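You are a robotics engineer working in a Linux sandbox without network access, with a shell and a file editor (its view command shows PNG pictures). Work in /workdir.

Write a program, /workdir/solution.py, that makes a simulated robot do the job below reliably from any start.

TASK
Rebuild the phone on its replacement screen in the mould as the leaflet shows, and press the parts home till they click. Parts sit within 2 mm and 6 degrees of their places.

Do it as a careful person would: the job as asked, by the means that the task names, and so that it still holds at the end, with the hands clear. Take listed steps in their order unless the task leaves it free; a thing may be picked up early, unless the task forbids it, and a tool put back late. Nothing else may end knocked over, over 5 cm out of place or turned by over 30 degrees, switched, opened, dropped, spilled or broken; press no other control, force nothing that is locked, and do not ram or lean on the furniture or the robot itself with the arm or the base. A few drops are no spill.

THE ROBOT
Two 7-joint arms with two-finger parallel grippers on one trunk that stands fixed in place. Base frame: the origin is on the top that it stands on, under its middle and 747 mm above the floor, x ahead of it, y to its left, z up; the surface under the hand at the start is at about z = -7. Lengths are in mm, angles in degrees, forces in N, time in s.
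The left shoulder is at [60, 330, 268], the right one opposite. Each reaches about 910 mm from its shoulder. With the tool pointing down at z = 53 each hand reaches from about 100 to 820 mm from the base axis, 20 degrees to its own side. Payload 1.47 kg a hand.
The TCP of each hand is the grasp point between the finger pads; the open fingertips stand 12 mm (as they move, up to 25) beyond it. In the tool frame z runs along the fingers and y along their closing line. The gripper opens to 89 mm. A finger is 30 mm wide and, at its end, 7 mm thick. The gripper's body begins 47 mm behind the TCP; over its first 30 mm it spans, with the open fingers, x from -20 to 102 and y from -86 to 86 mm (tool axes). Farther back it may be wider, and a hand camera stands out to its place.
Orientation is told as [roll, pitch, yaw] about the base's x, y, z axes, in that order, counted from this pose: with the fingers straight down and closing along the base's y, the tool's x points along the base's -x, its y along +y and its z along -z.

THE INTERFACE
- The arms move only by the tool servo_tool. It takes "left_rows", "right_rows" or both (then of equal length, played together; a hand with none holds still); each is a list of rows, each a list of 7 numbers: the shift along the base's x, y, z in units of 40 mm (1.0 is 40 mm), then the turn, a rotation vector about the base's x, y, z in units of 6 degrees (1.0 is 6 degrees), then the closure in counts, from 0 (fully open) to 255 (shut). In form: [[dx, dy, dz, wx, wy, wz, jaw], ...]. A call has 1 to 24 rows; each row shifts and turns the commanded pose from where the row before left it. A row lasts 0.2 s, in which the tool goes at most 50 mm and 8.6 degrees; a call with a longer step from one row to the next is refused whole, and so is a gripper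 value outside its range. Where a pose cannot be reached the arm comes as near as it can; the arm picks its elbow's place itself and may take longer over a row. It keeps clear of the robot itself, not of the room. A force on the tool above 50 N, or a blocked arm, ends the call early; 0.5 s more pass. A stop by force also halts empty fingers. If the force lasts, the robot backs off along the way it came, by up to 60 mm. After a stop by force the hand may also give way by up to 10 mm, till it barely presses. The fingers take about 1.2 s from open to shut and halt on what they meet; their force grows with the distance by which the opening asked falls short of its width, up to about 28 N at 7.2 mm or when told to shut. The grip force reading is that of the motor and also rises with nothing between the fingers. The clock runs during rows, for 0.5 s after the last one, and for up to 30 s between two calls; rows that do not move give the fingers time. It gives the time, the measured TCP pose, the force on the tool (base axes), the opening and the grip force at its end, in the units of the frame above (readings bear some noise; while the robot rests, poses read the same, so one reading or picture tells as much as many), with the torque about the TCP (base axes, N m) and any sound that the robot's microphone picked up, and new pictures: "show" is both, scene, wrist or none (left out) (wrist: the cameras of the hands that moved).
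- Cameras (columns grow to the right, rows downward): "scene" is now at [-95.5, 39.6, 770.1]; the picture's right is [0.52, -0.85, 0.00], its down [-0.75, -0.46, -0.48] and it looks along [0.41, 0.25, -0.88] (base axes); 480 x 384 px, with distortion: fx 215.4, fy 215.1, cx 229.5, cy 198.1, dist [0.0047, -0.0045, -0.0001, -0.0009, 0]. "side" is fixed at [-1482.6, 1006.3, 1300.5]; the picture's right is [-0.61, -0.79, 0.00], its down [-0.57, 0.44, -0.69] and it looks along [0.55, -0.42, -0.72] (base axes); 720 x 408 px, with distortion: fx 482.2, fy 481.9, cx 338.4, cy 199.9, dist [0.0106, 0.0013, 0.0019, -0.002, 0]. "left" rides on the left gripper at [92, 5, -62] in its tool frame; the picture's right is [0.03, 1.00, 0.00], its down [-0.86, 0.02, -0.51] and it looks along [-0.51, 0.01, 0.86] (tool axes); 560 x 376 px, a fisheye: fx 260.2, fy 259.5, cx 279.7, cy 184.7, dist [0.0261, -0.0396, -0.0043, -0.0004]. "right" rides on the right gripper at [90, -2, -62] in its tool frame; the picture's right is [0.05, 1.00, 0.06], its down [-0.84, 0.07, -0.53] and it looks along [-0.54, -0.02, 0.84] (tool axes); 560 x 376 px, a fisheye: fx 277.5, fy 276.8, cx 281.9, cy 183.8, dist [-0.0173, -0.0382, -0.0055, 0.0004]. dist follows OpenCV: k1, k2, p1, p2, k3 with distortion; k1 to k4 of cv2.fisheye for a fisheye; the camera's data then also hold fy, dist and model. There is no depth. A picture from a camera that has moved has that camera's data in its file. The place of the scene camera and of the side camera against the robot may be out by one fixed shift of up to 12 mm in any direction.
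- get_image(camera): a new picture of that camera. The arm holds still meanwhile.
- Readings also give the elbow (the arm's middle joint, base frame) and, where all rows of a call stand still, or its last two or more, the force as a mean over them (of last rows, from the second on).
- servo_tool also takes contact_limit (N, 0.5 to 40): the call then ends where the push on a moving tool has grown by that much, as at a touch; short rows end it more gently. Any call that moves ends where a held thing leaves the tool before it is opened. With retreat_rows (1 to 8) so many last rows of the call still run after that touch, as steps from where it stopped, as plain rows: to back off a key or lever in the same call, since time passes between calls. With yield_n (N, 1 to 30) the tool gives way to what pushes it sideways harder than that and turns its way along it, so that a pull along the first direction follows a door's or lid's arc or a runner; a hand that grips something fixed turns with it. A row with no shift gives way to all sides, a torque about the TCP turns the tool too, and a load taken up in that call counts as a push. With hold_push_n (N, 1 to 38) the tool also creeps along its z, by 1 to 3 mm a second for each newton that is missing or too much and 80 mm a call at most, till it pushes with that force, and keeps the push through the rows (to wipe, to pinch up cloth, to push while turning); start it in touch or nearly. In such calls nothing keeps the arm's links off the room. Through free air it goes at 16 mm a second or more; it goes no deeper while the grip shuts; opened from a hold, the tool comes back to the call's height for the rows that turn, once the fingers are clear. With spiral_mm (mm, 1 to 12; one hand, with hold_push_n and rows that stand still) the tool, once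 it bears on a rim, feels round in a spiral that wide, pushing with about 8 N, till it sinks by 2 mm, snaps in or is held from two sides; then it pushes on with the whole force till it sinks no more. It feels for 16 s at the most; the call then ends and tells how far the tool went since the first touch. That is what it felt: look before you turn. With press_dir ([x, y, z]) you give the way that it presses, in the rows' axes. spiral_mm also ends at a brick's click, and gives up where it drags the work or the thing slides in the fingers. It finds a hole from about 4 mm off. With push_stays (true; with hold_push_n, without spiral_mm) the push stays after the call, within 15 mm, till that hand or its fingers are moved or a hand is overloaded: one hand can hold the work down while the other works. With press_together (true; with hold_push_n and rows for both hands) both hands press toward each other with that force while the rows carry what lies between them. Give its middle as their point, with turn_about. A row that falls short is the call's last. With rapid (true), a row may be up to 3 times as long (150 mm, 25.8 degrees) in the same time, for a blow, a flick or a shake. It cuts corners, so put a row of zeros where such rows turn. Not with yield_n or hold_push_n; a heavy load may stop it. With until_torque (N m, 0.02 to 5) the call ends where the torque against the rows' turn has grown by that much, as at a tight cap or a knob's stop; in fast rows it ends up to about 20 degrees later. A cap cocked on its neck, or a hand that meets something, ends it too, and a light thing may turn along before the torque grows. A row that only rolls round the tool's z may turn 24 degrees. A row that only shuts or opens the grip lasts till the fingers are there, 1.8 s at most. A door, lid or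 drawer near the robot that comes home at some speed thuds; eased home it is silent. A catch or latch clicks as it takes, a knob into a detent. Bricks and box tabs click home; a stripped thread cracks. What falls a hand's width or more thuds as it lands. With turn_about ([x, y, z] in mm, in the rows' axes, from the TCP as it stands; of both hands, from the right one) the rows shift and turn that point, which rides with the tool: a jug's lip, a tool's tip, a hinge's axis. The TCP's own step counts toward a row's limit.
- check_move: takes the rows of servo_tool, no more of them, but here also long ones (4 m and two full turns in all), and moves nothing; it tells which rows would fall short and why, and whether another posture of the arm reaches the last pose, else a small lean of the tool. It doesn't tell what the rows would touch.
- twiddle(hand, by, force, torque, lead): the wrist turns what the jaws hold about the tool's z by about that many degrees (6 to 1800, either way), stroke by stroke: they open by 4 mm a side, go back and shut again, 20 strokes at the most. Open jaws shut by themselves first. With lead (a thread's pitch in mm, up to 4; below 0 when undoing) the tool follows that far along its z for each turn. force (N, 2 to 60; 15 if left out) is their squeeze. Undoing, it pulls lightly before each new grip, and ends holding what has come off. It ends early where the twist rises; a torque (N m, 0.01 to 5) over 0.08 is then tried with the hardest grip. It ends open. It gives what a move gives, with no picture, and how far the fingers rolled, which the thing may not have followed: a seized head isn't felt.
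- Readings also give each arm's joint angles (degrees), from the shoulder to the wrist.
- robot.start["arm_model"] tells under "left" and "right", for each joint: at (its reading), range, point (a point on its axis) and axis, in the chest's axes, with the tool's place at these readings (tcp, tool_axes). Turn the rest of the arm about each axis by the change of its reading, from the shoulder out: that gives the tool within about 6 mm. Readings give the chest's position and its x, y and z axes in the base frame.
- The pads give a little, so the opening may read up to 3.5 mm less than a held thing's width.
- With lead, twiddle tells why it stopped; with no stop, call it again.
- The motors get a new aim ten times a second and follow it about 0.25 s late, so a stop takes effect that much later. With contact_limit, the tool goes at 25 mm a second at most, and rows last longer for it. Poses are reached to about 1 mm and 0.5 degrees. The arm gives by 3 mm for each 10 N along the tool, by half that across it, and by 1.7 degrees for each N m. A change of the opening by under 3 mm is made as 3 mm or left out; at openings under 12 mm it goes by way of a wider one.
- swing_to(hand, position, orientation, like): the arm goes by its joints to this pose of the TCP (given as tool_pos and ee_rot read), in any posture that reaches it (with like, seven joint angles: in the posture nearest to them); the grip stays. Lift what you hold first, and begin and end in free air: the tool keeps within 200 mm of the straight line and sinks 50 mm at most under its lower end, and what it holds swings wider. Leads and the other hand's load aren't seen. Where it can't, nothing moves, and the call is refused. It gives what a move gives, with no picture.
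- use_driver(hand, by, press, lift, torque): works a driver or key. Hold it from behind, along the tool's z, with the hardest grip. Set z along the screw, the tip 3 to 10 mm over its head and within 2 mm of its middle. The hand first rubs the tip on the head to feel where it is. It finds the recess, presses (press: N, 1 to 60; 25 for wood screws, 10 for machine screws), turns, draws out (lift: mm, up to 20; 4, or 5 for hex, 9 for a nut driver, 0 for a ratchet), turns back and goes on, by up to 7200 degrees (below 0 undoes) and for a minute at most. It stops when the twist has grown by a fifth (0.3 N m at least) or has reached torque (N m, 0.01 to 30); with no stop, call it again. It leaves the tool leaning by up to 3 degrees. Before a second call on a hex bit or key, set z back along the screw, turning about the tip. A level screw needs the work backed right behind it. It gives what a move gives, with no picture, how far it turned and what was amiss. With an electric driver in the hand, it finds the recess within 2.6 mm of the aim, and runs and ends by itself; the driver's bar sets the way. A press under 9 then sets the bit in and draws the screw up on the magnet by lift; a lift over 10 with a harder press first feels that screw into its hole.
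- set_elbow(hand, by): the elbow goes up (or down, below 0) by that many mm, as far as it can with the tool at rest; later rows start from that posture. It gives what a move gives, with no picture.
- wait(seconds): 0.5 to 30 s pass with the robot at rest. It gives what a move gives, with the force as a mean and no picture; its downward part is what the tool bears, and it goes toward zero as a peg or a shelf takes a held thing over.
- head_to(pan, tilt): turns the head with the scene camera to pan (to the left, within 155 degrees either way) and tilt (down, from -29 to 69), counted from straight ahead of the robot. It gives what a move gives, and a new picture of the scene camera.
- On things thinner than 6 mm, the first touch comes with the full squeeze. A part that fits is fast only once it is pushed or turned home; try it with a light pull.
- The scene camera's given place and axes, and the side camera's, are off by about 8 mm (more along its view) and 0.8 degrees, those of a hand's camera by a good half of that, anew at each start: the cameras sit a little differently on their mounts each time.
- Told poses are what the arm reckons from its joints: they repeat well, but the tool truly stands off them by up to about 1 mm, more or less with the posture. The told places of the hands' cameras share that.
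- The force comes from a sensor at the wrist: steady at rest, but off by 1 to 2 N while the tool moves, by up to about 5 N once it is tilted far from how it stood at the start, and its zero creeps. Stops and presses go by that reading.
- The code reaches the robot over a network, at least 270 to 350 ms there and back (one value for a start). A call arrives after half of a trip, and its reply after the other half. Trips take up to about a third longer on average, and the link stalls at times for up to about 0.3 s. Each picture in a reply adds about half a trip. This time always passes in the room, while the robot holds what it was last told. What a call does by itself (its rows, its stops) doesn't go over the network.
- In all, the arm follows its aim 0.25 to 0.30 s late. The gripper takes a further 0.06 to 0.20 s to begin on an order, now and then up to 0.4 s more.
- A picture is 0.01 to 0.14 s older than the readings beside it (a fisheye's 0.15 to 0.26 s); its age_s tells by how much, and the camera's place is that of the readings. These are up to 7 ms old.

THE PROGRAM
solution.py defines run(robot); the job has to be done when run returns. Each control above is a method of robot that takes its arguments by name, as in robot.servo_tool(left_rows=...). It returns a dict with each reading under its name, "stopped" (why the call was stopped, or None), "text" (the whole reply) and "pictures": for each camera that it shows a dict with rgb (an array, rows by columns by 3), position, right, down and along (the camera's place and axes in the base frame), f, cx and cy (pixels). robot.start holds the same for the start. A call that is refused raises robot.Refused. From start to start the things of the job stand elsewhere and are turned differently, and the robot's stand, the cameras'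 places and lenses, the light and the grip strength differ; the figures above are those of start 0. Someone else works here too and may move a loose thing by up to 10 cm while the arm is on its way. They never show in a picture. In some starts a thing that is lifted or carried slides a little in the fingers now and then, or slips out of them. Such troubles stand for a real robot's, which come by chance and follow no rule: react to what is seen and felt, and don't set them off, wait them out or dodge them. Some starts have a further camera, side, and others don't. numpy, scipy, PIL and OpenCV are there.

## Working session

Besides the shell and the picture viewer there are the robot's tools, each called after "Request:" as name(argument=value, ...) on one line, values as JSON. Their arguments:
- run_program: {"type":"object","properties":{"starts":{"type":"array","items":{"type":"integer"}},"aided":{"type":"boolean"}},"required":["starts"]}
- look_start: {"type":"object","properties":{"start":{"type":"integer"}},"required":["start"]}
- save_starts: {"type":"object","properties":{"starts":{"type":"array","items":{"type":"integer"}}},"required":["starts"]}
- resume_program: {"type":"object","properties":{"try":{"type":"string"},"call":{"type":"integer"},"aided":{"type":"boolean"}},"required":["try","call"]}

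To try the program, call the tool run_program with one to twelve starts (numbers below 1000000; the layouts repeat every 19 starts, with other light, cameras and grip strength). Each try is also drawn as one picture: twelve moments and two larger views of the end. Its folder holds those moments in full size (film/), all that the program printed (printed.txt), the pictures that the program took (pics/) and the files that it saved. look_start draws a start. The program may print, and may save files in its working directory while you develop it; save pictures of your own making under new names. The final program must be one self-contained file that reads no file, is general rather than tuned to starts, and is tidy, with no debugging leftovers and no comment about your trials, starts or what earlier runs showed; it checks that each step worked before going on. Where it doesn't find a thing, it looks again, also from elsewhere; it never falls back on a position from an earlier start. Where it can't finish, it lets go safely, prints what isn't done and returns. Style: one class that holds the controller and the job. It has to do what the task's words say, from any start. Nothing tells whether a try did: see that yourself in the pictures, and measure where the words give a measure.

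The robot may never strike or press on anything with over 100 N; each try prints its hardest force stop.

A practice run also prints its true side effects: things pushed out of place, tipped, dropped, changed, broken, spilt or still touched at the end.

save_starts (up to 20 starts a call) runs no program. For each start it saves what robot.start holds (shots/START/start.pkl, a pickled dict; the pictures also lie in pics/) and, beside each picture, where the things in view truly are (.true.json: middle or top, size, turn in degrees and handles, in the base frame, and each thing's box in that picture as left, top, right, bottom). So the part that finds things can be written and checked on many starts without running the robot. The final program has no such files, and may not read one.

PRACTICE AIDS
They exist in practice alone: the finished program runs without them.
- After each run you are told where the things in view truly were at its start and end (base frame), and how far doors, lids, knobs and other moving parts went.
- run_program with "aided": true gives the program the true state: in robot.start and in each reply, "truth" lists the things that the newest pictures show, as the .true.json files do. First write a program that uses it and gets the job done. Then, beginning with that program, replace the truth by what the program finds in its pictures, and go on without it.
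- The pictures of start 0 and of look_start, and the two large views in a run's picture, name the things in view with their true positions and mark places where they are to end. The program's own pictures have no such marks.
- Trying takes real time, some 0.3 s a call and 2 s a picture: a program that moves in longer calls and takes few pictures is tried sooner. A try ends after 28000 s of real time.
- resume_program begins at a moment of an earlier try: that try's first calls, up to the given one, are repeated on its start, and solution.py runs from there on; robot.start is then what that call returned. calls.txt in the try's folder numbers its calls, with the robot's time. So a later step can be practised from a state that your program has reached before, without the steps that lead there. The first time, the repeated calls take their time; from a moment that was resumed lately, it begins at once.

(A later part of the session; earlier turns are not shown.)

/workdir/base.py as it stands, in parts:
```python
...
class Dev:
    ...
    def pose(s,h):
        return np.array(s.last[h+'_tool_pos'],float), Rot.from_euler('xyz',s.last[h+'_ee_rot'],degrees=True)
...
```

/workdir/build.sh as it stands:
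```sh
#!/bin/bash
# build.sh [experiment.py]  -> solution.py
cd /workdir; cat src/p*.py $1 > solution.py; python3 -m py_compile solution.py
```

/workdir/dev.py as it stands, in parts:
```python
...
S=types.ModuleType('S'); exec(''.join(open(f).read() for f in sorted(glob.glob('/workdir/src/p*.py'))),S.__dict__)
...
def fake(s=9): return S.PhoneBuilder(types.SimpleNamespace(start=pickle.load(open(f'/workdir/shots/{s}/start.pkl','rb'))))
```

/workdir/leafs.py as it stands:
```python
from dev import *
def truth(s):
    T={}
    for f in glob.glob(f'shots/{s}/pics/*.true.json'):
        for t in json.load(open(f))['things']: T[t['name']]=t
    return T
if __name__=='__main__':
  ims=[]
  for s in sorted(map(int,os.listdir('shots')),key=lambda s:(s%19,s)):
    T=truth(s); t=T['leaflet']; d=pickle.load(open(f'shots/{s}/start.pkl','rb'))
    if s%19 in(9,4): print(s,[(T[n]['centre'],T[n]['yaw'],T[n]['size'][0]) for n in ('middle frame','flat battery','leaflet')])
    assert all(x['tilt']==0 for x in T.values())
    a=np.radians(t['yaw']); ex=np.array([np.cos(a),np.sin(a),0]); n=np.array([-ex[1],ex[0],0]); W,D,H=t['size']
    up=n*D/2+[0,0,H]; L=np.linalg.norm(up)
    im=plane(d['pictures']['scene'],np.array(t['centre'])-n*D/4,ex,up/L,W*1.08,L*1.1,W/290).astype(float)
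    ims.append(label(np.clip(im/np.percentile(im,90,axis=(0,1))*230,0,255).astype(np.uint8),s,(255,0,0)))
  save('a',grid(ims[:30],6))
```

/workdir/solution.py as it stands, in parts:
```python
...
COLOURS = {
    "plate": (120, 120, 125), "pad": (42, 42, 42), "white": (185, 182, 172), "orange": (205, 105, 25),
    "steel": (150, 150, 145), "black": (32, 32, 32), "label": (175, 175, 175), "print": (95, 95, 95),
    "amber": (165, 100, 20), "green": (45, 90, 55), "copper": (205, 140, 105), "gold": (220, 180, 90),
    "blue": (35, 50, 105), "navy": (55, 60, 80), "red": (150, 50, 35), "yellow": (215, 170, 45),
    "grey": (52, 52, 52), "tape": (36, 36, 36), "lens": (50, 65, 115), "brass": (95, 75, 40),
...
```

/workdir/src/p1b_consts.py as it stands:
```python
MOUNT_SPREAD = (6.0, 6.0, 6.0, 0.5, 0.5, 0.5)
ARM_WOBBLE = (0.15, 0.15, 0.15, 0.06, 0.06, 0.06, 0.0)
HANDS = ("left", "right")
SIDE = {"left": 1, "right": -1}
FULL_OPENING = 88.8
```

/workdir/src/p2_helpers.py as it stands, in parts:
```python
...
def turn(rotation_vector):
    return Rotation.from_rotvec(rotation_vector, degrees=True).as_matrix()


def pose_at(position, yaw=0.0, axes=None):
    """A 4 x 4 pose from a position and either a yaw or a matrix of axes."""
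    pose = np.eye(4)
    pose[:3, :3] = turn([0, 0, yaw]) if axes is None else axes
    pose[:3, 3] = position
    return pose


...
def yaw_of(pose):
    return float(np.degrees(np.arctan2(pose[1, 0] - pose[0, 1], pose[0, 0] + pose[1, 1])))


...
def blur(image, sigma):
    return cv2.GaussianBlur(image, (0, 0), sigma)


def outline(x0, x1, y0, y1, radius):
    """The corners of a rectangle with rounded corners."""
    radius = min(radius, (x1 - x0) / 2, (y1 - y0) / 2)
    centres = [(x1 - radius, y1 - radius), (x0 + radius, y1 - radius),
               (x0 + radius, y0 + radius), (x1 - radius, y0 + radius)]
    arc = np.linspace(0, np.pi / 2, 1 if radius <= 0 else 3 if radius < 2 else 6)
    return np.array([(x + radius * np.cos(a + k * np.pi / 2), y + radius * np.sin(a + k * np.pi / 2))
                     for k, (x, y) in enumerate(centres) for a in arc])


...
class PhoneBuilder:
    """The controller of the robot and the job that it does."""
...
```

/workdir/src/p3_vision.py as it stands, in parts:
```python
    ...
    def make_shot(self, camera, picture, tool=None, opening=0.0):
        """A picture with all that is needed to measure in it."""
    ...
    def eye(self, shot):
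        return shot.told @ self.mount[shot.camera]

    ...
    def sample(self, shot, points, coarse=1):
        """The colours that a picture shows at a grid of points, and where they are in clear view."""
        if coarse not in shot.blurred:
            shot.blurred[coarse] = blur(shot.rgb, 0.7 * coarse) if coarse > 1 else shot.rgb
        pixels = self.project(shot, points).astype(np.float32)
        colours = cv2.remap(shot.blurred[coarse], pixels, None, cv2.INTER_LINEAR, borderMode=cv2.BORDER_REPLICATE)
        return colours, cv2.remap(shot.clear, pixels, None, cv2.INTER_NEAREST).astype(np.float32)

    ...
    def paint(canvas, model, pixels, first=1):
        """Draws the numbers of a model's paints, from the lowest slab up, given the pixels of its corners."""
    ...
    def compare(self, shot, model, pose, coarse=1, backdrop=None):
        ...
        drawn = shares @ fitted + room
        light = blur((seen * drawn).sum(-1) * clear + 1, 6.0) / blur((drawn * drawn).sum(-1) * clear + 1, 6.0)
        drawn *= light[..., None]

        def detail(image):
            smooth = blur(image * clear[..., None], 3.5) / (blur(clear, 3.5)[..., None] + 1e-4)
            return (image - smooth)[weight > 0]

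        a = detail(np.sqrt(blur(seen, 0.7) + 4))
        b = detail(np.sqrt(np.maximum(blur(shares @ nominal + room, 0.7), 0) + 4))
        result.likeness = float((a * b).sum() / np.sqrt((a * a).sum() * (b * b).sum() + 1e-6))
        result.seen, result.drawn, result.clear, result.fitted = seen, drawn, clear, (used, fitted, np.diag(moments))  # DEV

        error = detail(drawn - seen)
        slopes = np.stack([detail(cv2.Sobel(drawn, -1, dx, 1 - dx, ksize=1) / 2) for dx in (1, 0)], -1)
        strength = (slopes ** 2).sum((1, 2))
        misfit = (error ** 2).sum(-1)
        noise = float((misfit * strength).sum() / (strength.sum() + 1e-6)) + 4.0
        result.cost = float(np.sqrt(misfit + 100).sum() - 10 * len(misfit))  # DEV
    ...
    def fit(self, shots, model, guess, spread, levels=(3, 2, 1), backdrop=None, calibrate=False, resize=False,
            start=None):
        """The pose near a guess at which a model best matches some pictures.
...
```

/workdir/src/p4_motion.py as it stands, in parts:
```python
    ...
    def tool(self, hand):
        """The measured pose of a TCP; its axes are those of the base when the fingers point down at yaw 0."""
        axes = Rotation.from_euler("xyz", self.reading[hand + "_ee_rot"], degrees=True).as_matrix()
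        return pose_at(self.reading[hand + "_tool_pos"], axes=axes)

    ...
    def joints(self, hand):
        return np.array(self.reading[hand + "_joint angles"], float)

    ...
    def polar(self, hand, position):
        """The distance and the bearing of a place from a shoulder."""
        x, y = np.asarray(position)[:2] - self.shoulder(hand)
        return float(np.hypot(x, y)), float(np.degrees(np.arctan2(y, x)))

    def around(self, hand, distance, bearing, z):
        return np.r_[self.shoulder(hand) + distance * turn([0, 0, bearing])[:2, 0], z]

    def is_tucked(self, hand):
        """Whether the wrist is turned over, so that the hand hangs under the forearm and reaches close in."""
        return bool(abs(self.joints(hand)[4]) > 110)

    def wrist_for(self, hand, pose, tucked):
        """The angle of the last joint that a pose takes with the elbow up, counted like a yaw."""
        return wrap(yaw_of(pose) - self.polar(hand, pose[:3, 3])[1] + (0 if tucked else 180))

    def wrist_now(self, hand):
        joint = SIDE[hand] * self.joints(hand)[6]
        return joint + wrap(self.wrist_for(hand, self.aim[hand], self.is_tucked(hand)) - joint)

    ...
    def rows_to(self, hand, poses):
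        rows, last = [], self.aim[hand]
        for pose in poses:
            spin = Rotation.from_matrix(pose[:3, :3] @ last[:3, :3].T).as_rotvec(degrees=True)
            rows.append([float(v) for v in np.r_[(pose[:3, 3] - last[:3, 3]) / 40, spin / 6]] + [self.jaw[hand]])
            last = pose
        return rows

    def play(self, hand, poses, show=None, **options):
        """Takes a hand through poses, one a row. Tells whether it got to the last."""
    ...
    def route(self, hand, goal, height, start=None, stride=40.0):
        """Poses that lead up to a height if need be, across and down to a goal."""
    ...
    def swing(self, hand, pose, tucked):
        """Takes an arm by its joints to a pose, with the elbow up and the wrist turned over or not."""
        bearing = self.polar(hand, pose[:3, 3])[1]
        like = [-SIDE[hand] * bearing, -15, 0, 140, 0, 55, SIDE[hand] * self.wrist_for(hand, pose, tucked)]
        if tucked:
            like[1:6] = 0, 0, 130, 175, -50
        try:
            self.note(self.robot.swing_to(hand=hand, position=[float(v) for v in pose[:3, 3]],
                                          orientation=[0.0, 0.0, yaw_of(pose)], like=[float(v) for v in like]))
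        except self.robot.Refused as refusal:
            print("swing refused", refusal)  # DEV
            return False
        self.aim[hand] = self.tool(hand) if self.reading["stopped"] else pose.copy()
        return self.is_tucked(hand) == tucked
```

```bash
cd /workdir
python3 - <<'E'
import re
s=open('src/p4_motion.py').read()
i=s.index('    def is_tucked'); j=s.index('    def wrist_for')
s=s[:i]+s[j:]
s=s.replace(', self.is_tucked(hand))',')').replace('pose, tucked)','pose)').replace('(0 if tucked else 180)','180')
s=s.replace('''        if tucked:
            like[1:6] = 0, 0, 130, 175, -50
''','').replace(' and the wrist turned over or not','').replace('return self.is_tucked(hand) == tucked','return not self.reading["stopped"]')
open('src/p4_motion.py','w').write(s)
s=open('src/p3_vision.py').read()
s=s.replace('''        a = detail(np.sqrt(blur(seen, 0.7) + 4))
        b = detail(np.sqrt(np.maximum(blur(shares @ nominal + room, 0.7), 0) + 4))
''','''        a, b = detail(tones(blur(seen, 0.7))), detail(tones(blur(shares @ nominal + room, 0.7)))
''').replace('''np.sqrt((a * a).sum() * (b * b).sum() + 1e-6))''','''np.sqrt((a * a + 0.05 * b * b).sum() * (b * b).sum() + 1e-6))''')
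s+='''
    def search(self, shot, name, centre, radius, count=3):
        """Level poses, within a radius of a centre, at which a picture looks most like a thing."""
        model = self.model(name)
        corners = model.corners[:, :2] * self.scale
        length = np.ptp(corners, axis=0).max()
        pixel = np.linalg.norm(self.eye(shot)[:3, 3] - centre) / shot.lens["f"]
        cell = max(length / 44, 0.8 * pixel, 0.7)
        half = np.ceil(np.abs(corners).max(0) / cell + (0 if name == "mould" else 2)).astype(int)
        canvas = np.zeros(4 * (2 * half[::-1] + 1), np.uint8)
        self.paint(canvas, model, (corners / cell + half + 0.5) * 4 - 0.5)

        reach = int(radius / cell)
        size = reach + int(np.hypot(*half)) + 1
        across = np.arange(-size, size + 1) * cell
        grid = np.dstack([*np.meshgrid(across, across), np.full((len(across),) * 2, model.face)]) + centre
        seen, clear = self.sample(shot, grid, max(1, int(cell / pixel)))
        if not clear.any():
            return []
        grounds = [COLOURS["grey"], np.median(seen[clear > 0], axis=0)]
        seen = tones(np.where(clear[..., None] > 0, blur(seen, 0.6), grounds[1]))
        stamps = [tones(blur(cv2.resize(np.r_[[ground], model.colours].astype(np.float32)[canvas],
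                                        tuple(2 * half + 1), interpolation=cv2.INTER_AREA),
                             float(np.hypot(0.6, pixel / cell)))) for ground in grounds]
        rows, columns = np.indices((2 * reach + 1,) * 2) - reach
        beyond = np.hypot(rows, columns) > reach
        peaks = []
        for yaw in np.arange(0, SYMMETRY.get(name, 360), np.clip(300 * cell / length, 7.5, 22.5)):
            axes = turn([0, 0, yaw])[:2, :2]
            warp = np.c_[axes, size - axes @ (reach + half)]
            view = cv2.warpAffine(seen, warp, tuple(2 * (reach + half) + 1),
                                  flags=cv2.INTER_LINEAR | cv2.WARP_INVERSE_MAP, borderMode=cv2.BORDER_REPLICATE)
            window = tuple(2 * half + 1)
            energy = cv2.blur(view * view, window) - cv2.blur(view, window) ** 2
            energy = energy[half[1]:-half[1], half[0]:-half[0]].sum(-1) * np.prod(window)
            for stamp in stamps:
                stamp = stamp - stamp.mean((0, 1))
                own = float((stamp ** 2).sum())
                score = cv2.matchTemplate(view, stamp, cv2.TM_CCORR) / np.sqrt(own * (np.abs(energy) + 0.1 * own))
                score[beyond] = 0
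                top = (score == cv2.dilate(score, np.ones((9, 9)))) & (score > 0.3)
                peaks += [(value, centre + np.r_[axes @ (column, row) * cell, 0], yaw)
                          for value, column, row in sorted(zip(score[top], columns[top], rows[top]))[-count:]]
        found = []
        for value, position, yaw in sorted(peaks, key=lambda peak: -peak[0]):
            if len(found) < count and all(np.linalg.norm(position - other.pose[:3, 3]) > length / 3
                                          for other in found):
                found.append(SimpleNamespace(pose=pose_at(position, yaw), score=float(value)))
        return found
'''
open('src/p3_vision.py','w').write(s)
s=open('src/p2_helpers.py').read()
s=s.replace('''def outline(''','''def tones(image):
    """Brightness and two colour contrasts, on a scale that treats dark and bright parts alike."""
    mix = np.array([[0.33, 0.34, 0.33], [0.8, -0.8, 0.0], [-0.35, -0.35, 0.7]], np.float32)
    return cv2.transform(np.sqrt(np.maximum(image, 0) + 4).astype(np.float32), mix)


def outline(''')
open('src/p2_helpers.py','w').write(s)
E
cat >> src/p1b_consts.py <<'E'
SYMMETRY = {"camera": 90, "earpiece": 180, "motor": 1}
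E
cat > t2.py <<'E'
from leafs import *
for s in sorted(map(int,os.listdir('shots'))):
    B=fake(s); out=[]; t=time.time()
    for cam in ('scene','left','right'):
        sh=B.make_shot(cam,B.reading['pictures'][cam],None if cam=='scene' else B.tool(cam),88.8)
        f=B.search(sh,'mould',np.array([300,0,15.]),520,2)
        out.append(' '.join('%4d %4d %4d %.2f'%(*c.pose[:2,3],S.yaw_of(c.pose),c.score) if k==0 else '(%.2f)'%c.score for k,c in enumerate(f)))
    print('%2d'%s,' | '.join(out),'%.1fs'%(time.time()-t))
E
python3 t2.py
```

```text
 0  277  287  -90 0.76 (0.72) |  288  287  -90 0.71 (0.68) |  512  108  105 0.74 (0.65) 4.7s
 1  260  -93  -52 0.78 (0.71) |  521  286  112 0.72 (0.63) |  495  -47  -82 0.69 (0.58) 4.4s
 2  257 -137  -90 0.84 (0.71) |  552 -336  105 0.72 (0.64) |  545 -287   89 0.73 (0.72) 4.5s
 3  294  173 -135 0.81 (0.78) |  461    3  127 0.75 (0.62) |  302  167 -127 0.71 (0.57) 4.5s
 4  248  -18  -82 0.82 (0.72) |  253  -29  -82 0.77 (0.73) |  510  -77  -97 0.67 (0.57) 4.6s
 5  319  267  -97 0.79 (0.69) |  -14  369   82 0.62 (0.56) |  560  155   82 0.74 (0.72) 4.5s
 6  284  264  -97 0.79 (0.76) |  -11  361   82 0.70 (0.62) |  499   47   82 0.76 (0.57) 4.6s
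 7  295  174  -97 0.81 (0.74) |  297  154  -97 0.78 (0.68) |  298  162  -97 0.62 (0.61) 4.6s
 8  204  302  -90 0.82 (0.77) |  -12  358   82 0.67 (0.63) |  513  469 -120 0.67 (0.65) 4.4s
 9  296  -15  -90 0.82 (0.72) |  694  259 -105 0.74 (0.64) |  498 -140 -112 0.69 (0.60) 4.6s
10  280  -30  -90 0.79 (0.74) |  516 -354   97 0.61 (0.59) |  437 -183  -90 0.66 (0.63) 4.6s
11  204  306  -90 0.80 (0.79) |  215  329  -90 0.59 (0.57) |  437  168   89 0.75 (0.67) 4.5s
12  273   45  -90 0.83 (0.72) |  269   38  -90 0.81 (0.71) |  500 -153   82 0.71 (0.64) 4.5s
13  169  245  -90 0.82 (0.75) |  419   37  135 0.76 (0.67) |  519  465   82 0.73 (0.67) 4.5s
14  302  -80  -82 0.81 (0.66) |  632   60  -97 0.83 (0.77) |  644  383   82 0.74 (0.73) 4.6s
15  345    0  -90 0.81 (0.68) |  307    7  -90 0.84 (0.73) |  539    0  -97 0.69 (0.68) 4.6s
16  311   38  -90 0.82 (0.71) |  300   22  -90 0.80 (0.67) |  296   22  -90 0.72 (0.71) 4.4s
17  246  291  -90 0.82 (0.76) |  265  272  -90 0.79 (0.71) |  503    7   97 0.77 (0.77) 4.6s
18  261   22  -90 0.80 (0.69) |  551  100  135 0.59 (0.54) |  571  179 -120 0.62 (0.61) 4.5s
20  245  -80  -52 0.79 (0.73) |  517  328  -75 0.68 (0.62) |  573 -138 -135 0.73 (0.69) 4.6s
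22  287  178 -127 0.78 (0.74) |  297  181 -135 0.66 (0.59) |  443   29 -135 0.56 (0.48) 4.6s
23  239  -11  -82 0.84 (0.71) |  503 -123  105 0.72 (0.68) |  507  -83   75 0.70 (0.65) 4.6s
28  284   -3  -90 0.80 (0.77) |  558  162   67 0.58 (0.57) |  483 -164   89 0.64 (0.59) 4.6s
29  273  -57  -90 0.80 (0.76) |  549  379   45 0.66 (0.59) |  449 -151 -105 0.71 (0.70) 4.6s
33  316  -63  -82 0.81 (0.69) |  638   75   82 0.79 (0.64) |  504  -82 -120 0.74 (0.59) 4.5s
39  243  -96  -52 0.83 (0.76) |  475  171  -59 0.83 (0.65) |  492  -55  -82 0.68 (0.61) 4.5s
41  289  181 -127 0.82 (0.78) |  532   65  172 0.62 (0.55) |  446   27   45 0.76 (0.72) 4.5s
42  256  -21  -82 0.84 (0.71) |  493 -117  -82 0.76 (0.63) |  497  -83   82 0.75 (0.62) 4.5s
47  288    0  -90 0.79 (0.72) |  288    0  -90 0.71 (0.63) |  483 -172   89 0.66 (0.63) 4.5s
48  280  -68  -90 0.81 (0.71) |  521 -337  105 0.63 (0.62) |  464 -125 -127 0.67 (0.65) 4.5s
66  288   -7  -90 0.83 (0.79) |  288  -11  -90 0.77 (0.65) |  498 -131 -112 0.64 (0.61) 4.6s
```

```bash
cd /workdir
cat > e6.py <<'E'


import re,pickle
def keep(B,h,name):
    p=dict(B.reading['pictures'][h]); p['truth']=B.reading.get('truth'); p['read']={k:v for k,v in B.reading.items() if k not in('pictures','truth','arm_model')}
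    pickle.dump(p,open(f'{name}.pkl','wb'))
def run(robot):
    B=PhoneBuilder(robot)
    def go(h,r,az,z,w,**k):
        g=pose_at(B.around(h,r,az,z),az+w+180)
        ok=B.play(h,B.route(h,g,z)+[g]*2,**k); print(h,(r,round(az),z,w),ok,B.reading['clock'],B.joints(h),B.reading[h+'_elbow'])
    for h in HANDS:
        r,az=B.polar(h,B.aim[h][:3,3])
        go(h,320,az,370,float(np.clip(B.wrist_now(h),-100,100)))
        print(B.swing(h,B.aim[h]),B.joints(h))
    go('left',320,90,370,0)
    go('right',420,65,370,115,show='wrist'); h='right'; keep(B,h,'survey')
    sh=B.make_shot(h,B.reading['pictures'][h],B.tool(h),88.8)
    F=[B.fit([sh],B.model('mould'),c.pose,[20,20,10,.01,.01,10],levels=(2,1)) for c in B.search(sh,'mould',np.array([280,100,15.]),400,4)]
    print([(f.pose[:3,3].round(),round(f.likeness,2)) for f in F]); M=max(F,key=lambda f:f.likeness).pose
    shots=[]
    for i,(yaw,u,z) in enumerate(((180,0,70),(140,-10,70),(200,-10,120),(250,-10,130),(300,50,130),(330,60,100))):
        g=pose_at(M[:3,3]+turn([0,0,yaw])@[u,0,z]+[25,0,0],yaw)
        B.play(h,B.route(h,g,0)+[g]*3,show='wrist')
        if h in B.reading['pictures']: keep(B,h,f'right{i}'); shots.append(B.make_shot(h,B.reading['pictures'][h],B.tool(h),88.8))
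    r=B.fit(shots,B.model('mould'),M,[12,12,9,.01,.01,9],levels=(8,4,2,1),calibrate=True,resize=True); M=r.pose
    print('MOULD',M[:3,3].round(1),yaw_of(M),r.likeness,B.scale,B.polar('left',M[:3,3]),B.polar('right',M[:3,3]))
    if abs(B.scale-.967)>.01: return
    def probe(h,az,yaw,jaw,lean,z=38):
        B.jaw[h]=jaw; ax=turn(turn([0,0,az])@[0,lean,0])@turn([0,0,yaw])
        P=[pose_at(B.around('left',r,az,z)+ax@[0,0,22]-[0,0,22],axes=ax) for r in range(200,95,-5)]
        rt=B.route(h,P[0],0)
        o=robot.check_move(**{h+'_rows':B.rows_to(h,[rt[len(rt)//3],rt[2*len(rt)//3]]+P)}); B.jaw[h]=0
        m=re.search(r'short: row (\d+).*?: (.{18})',o['text']); return (215-5*int(m[1]),m[2][-6:]) if m else 0
    for laz in (90,0,170):
        go('right',500,55,150,0); go('left',320,laz,370,0)
        for jaw in (0,80,200):
            print('right',laz,jaw,[(yaw,probe('right',-10,yaw-10,jaw,0)) for yaw in (180,225,270)])
    print('right lean',[(l,probe('right',-10,260,80,l)) for l in (5,10,15)])
    go('right',320,0,370,0); go('left',320,20,370,0); go('left',260,20,100,0)
    for lean in (0,5,10,20,30):
        for jaw in (0,80):
            print('left',lean,jaw,[(yaw,probe('left',0,yaw,jaw,lean)) for yaw in (90,180,270)])
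E
./build.sh e6.py
```

```text
(no output)
```

Request:
run_program(starts=[8,11,13], aided=true)

```text
start 8: the program ran to its end; ended at 90 s after 83 calls; force stops 0; side effects: none; picture: runs/009_start8/film.png
truly, at the start (base frame, mm): replacement screen middle [223.0, 601.0, 16.0], turned -1.0 degrees; small earpiece middle [144.0, 4.0, 16.0], turned 75.0 degrees; coin motor middle [144.0, -54.0, 16.0], turned 76.0 degrees; middle frame middle [220.0, 517.0, 17.0], turned -23.0 degrees; green main board middle [236.0, 28.0, 15.0], turned -103.0 degrees; square camera middle [239.0, -63.0, 17.0], turned -77.0 degrees; blue socket board middle [143.0, 126.0, 15.0], turned -74.0 degrees; black loudspeaker middle [144.0, 62.0, 16.0], turned 81.0 degrees; flat battery middle [241.0, 113.0, 16.0], turned 114.0 degrees; steel shield middle [239.0, -16.0, 15.0], turned 100.0 degrees; blue rear cover middle [231.0, 686.0, 14.0], turned 179.0 degrees; leaflet middle [464.0, 173.0, 142.0], turned -100.0 degrees; component rest middle [190.0, 37.0, 7.0], turned -89.0 degrees; shell rest middle [227.0, 603.0, 7.0], turned -93.0 degrees
truly, at the end (base frame, mm): replacement screen middle [223.0, 601.0, 16.0], turned -1.0 degrees; middle frame middle [220.0, 517.0, 17.0], turned -23.0 degrees; green main board middle [236.0, 28.0, 15.0], turned -103.0 degrees; square camera middle [239.0, -63.0, 17.0], turned -77.0 degrees; blue socket board middle [143.0, 126.0, 15.0], turned -74.0 degrees; black loudspeaker middle [144.0, 62.0, 16.0], turned 81.0 degrees; flat battery middle [241.0, 113.0, 16.0], turned 114.0 degrees; steel shield middle [239.0, -16.0, 15.0], turned 100.0 degrees; blue rear cover middle [231.0, 686.0, 14.0], turned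 179.0 degrees; shell rest middle [227.0, 603.0, 7.0], turned -93.0 degrees; leaflet middle [464.0, 173.0, 142.0], turned -100.0 degrees; battery carton middle [555.0, 724.0, 98.0], turned -72.0 degrees; battery carton middle [552.0, 734.0, 58.0], turned -78.0 degrees; battery carton middle [555.0, 724.0, 19.0], turned -71.0 degrees; component rest middle [190.0, 37.0, 7.0], turned -89.0 degrees
89.4   9.9] [1.9, 235.0, 543.9]
right 90 0 [(180, (170, 'd meet')), (225, (170, 'd meet')), (270, (170, 'd meet'))]
right 90 80 [(180, (170, 'd meet')), (225, (170, 'd meet')), (270, (170, 'd meet'))]
right 90 200 [(180, (170, 'd meet')), (225, (170, 'd meet')), (270, (170, 'd meet'))]
     | 38.8 right hand out of reach, approached as far as the arm can: row 1 (row 1: the arm would meet the other arm; short by 11.0 mm and 0.0 degrees)
right (500, 55, 150, 0) False 38.8 [ 53.7  36.8  21.9  82.9 -14.7  63.  -71.4] [171.0, -146.1, 473.0]
left (320, 0, 370, 0) True 42.7 [-28.4 -32.3  19.8 121.   10.5  89.8 -11.6] [-32.1, 260.1, 542.2]
right 0 0 [(180, (125, 'd meet')), (225, (125, 'd meet')), (270, (155, 'd meet'))]
right 0 80 [(180, (125, 'd meet')), (225, (125, 'd meet')), (270, (155, 'd meet'))]
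right 0 200 [(180, (125, 'd meet')), (225, (125, 'd meet')), (270, (155, 'd meet'))]
right (500, 55, 150, 0) True 50.3 [ 47.4  10.8   7.9 117.2  -2.   52.    1.3] [126.1, -246.9, 546.0]
left (320, 170, 370, 0) True 57.7 [-101.3  -47.9  -40.7  119.2  -29.5   99.6   33.5] [64.1, 136.1, 494.0]
right 170 0 [(180, (185, 'd meet')), (225, (185, 'd meet')), (270, (185, 'd meet'))]
right 170 80 [(180, (185, 'd meet')), (225, (185, 'd meet')), (270, (185, 'd meet'))]
right 170 200 [(180, (185, 'd meet')), (225, (185, 'd meet')), (270, (185, 'd meet'))]
right lean [(5, (160, 'd meet')), (10, (140, 'd meet')), (15, (135, 'd meet'))]
right (320, 0, 370, 0) True 68.1 [ 23.7 -31.6 -16.7 121.1  -8.5  89.3   9.5] [-35.1, -388.1, 543.8]
left (320, 20, 370, 0) True 75.2 [-36.3 -30.6  11.6 121.2   6.   88.9  -6.5] [-18.0, 259.0, 545.7]
left (260, 20, 100, 0) True 77.8 [-33.6 -31.8  15.9 168.1  12.3  43.4  -9. ] [-25.1, 256.1, 543.9]
left 0 0 [(90, (165, 'ts end')), (180, (165, 'ts end')), (270, (180, 'd meet'))]
left 0 80 [(90, (165, 'ts end')), (180, (165, 'ts end')), (270, (180, 'd meet'))]
left 5 0 [(90, (150, 'd meet')), (180, (150, 'd meet')), (270, (155, 'd meet'))]
left 5 80 [(90, (150, 'd meet')), (180, (150, 'd meet')), (270, (155, 'd meet'))]
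left 10 0 [(90, (140, 'd meet')), (180, (125, 'd meet')), (270, (140, 'd meet'))]
left 10 80 [(90, (140, 'd meet')), (180, (125, 'd meet')), (270, (140, 'd meet'))]
left 20 0 [(90, (130, 'd meet')), (180, 0), (270, (130, 'd meet'))]
left 20 80 [(90, (130, 'd meet')), (180, 0), (270, (130, 'd meet'))]
left 30 0 [(90, (120, 'd meet')), (180, 0), (270, (120, 'd meet'))]
left 30 80 [(90, (120, 'd meet')), (180, 0), (270, (120, 'd meet'))]

start 11: the program ran to its end; ended at 29 s after 12 calls; force stops 0; side effects: none; picture: runs/009_start11/film.png
truly, at the start (base frame, mm): replacement screen middle [253.0, 457.0, 9.0], turned 7.0 degrees; small earpiece middle [138.0, 30.0, 9.0], turned 52.0 degrees; coin motor middle [117.0, -31.0, 9.0], turned 90.0 degrees; middle frame middle [250.0, 540.0, 9.0], turned 2.0 degrees; green main board middle [225.0, 28.0, 8.0], turned -97.0 degrees; square camera middle [195.0, -68.0, 10.0], turned -106.0 degrees; blue socket board middle [161.0, 100.0, 8.0], turned 48.0 degrees; black loudspeaker middle [180.0, 157.0, 9.0], turned 94.0 degrees; flat battery middle [260.0, 117.0, 9.0], turned 65.0 degrees; steel shield middle [215.0, -17.0, 8.0], turned 59.0 degrees; blue rear cover middle [240.0, 636.0, 6.0], turned 8.0 degrees; leaflet middle [492.0, 313.0, 125.0], turned -85.0 degrees; component rest middle [190.0, 51.0, 0.0], turned -109.0 degrees; shell rest middle [247.0, 542.0, 0.0], turned -84.0 degrees
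truly, at the end (base frame, mm): replacement screen middle [253.0, 457.0, 9.0], turned 7.0 degrees; small earpiece middle [138.0, 30.0, 9.0], turned 52.0 degrees; coin motor middle [117.0, -31.0, 9.0], turned 90.0 degrees; middle frame middle [250.0, 540.0, 9.0], turned 2.0 degrees; green main board middle [225.0, 28.0, 8.0], turned -97.0 degrees; square camera middle [195.0, -68.0, 10.0], turned -106.0 degrees; blue socket board middle [161.0, 100.0, 8.0], turned 48.0 degrees; black loudspeaker middle [180.0, 157.0, 9.0], turned 94.0 degrees; flat battery middle [260.0, 117.0, 9.0], turned 65.0 degrees; steel shield middle [215.0, -17.0, 8.0], turned 59.0 degrees; blue rear cover middle [240.0, 636.0, 6.0], turned 8.0 degrees; leaflet middle [492.0, 313.0, 125.0], turned -85.0 degrees; component rest middle [190.0, 51.0, 0.0], turned -109.0 degrees; shell rest middle [247.0, 542.0, 0.0], turned -84.0 degrees
left (320, 89, 370, 91.10213320945178) True 2.8 [-8.910e+01 -2.990e+01  3.000e-01  1.214e+02  1.000e-01  8.850e+01
  9.110e+01] [59.0, 230.0, 548.1]
True [-87.3 -29.9  -1.1 121.4  -0.6  88.5  91.7]
right (320, 49, 370, 100.0) True 6.8 [  42.6  -30.2    4.4  121.5    2.4   88.5 -102.5] [-17.9, -395.9, 548.1]
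True [  47.4  -30.     1.1  121.5    0.7   88.5 -100.6]
left (320, 90, 370, 0) True 11.6 [-67.2 -31.6 -16.  121.3  -8.4  89.4   9.3] [4.0, 234.1, 544.1]
right (420, 65, 370, 115) True 13.8 [  56.3  -10.7    7.8  104.9    1.4   85.9 -116.1] [52.0, -329.0, 566.0]
[(array([226., 307.,  19.]), 0.87), (array([440., 302.,  14.]), 0.35), (array([443., 165.,  16.]), 0.19), (array([32.,  1., 12.]), 0.19)]
     | 19.0 right hand out of reach, approached as far as the arm can: row 16 (row 16: the arm would meet the other arm; short by 5.0 mm and 2.0 degrees)
     | 20.1 right hand out of reach, approached as far as the arm can: row 1 (row 1: the arm would meet the other arm; short by 9.0 mm and 7.0 degrees)
     | 21.4 right hand out of reach, approached as far as the arm can: row 1 (row 1: the arm would meet the other arm; short by 16.0 mm and 7.0 degrees)
     | 22.6 right hand out of reach, approached as far as the arm can: row 1 (row 1: the arm would meet the other arm; short by 38.0 mm and 1.0 degrees)
MOULD [231.1 312.   18.8] -89.35257683870557 0.8588041642782364 1.0017001253935058 (172.001523592417, -6.016922101225043) (664.368485055966, 75.08009467419704)

start 13: the program ran to its end; ended at 34 s after 13 calls; force stops 0; side effects: none; picture: runs/009_start13/film.png
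truly, at the start (base frame, mm): replacement screen middle [257.0, 383.0, 6.0], turned -7.0 degrees; small earpiece middle [219.0, -52.0, 8.0], turned -85.0 degrees; coin motor middle [224.0, -108.0, 8.0], turned -71.0 degrees; middle frame middle [234.0, 484.0, 7.0], turned 17.0 degrees; green main board middle [298.0, -17.0, 8.0], turned -85.0 degrees; square camera middle [305.0, -113.0, 9.0], turned -63.0 degrees; blue socket board middle [210.0, 68.0, 8.0], turned -67.0 degrees; black loudspeaker middle [211.0, 10.0, 8.0], turned -74.0 degrees; flat battery middle [292.0, 70.0, 9.0], turned -90.0 degrees; steel shield middle [303.0, -67.0, 8.0], turned 86.0 degrees; blue rear cover middle [207.0, 578.0, 4.0], turned -164.0 degrees; leaflet middle [470.0, 100.0, 118.0], turned -86.0 degrees; component rest middle [257.0, -15.0, -1.0], turned -85.0 degrees; shell rest middle [234.0, 479.0, -2.0], turned -76.0 degrees
truly, at the end (base frame, mm): replacement screen middle [257.0, 383.0, 6.0], turned -7.0 degrees; small earpiece middle [219.0, -52.0, 8.0], turned -85.0 degrees; coin motor middle [224.0, -108.0, 8.0], turned -71.0 degrees; middle frame middle [234.0, 484.0, 7.0], turned 17.0 degrees; green main board middle [298.0, -17.0, 8.0], turned -85.0 degrees; square camera middle [305.0, -113.0, 9.0], turned -63.0 degrees; blue socket board middle [210.0, 68.0, 8.0], turned -67.0 degrees; black loudspeaker middle [211.0, 10.0, 8.0], turned -74.0 degrees; flat battery middle [292.0, 70.0, 9.0], turned -90.0 degrees; steel shield middle [303.0, -67.0, 8.0], turned 86.0 degrees; blue rear cover middle [207.0, 578.0, 4.0], turned -164.0 degrees; component rest middle [257.0, -15.0, -1.0], turned -85.0 degrees; leaflet middle [470.0, 100.0, 118.0], turned -86.0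 degrees; shell rest middle [234.0, 479.0, -2.0], turned -76.0 degrees
left (320, 89, 370, 91.25819014246851) True 2.4 [-85.5 -30.   -2.3 121.5  -1.1  88.4  92.5] [50.2, 229.1, 547.9]
True [-85.5 -30.   -2.4 121.5  -1.1  88.4  92.5]
right (320, 38, 370, 100.0) True 7.2 [  17.9  -31.2   14.2  121.4    7.2   88.9 -108. ] [-47.0, -351.1, 545.0]
True [ 40.5 -29.9  -1.7 121.4  -0.9  88.5 -99. ]
left (320, 90, 370, 0) True 12.6 [-66.8 -31.6 -16.1 121.2  -8.4  89.3   9.4] [3.0, 233.9, 544.0]
right (420, 65, 370, 115) True 15.3 [  54.2  -10.8    9.5  105.     1.8   85.8 -116.7] [51.0, -327.8, 566.1]
[(array([183., 227.,  12.]), 0.88), (array([422., -48.,  20.]), 0.22), (array([  92., -256.,    8.]), 0.15), (array([411.,  77.,  11.]), 0.26)]
     | 23.2 right hand out of reach, approached as far as the arm can: row 1 (row 1: the arm would meet the other arm; short by 10.0 mm and 5.0 degrees)
     | 31.0 right hand out of reach, approached as far as the arm can: row 1 (row 1: the arm would meet the other arm; short by 1.0 mm and 4.0 degrees)
     | 32.2 right hand out of reach, approached as far as the arm can: row 1 (row 1: the arm would meet the other arm; short by 4.0 mm and 7.0 degrees)
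     | 33.5 right hand out of reach, approached as far as the arm can: row 1 (row 1: the arm would meet the other arm; short by 3.0 mm and 7.0 degrees)
MOULD [186.6 232.5  10.1] -93.44695212287799 0.7834878194345012 1.003922207277659 (159.7628650478944, -37.59487233596788) (576.5999085421364, 77.31793847803975)
```

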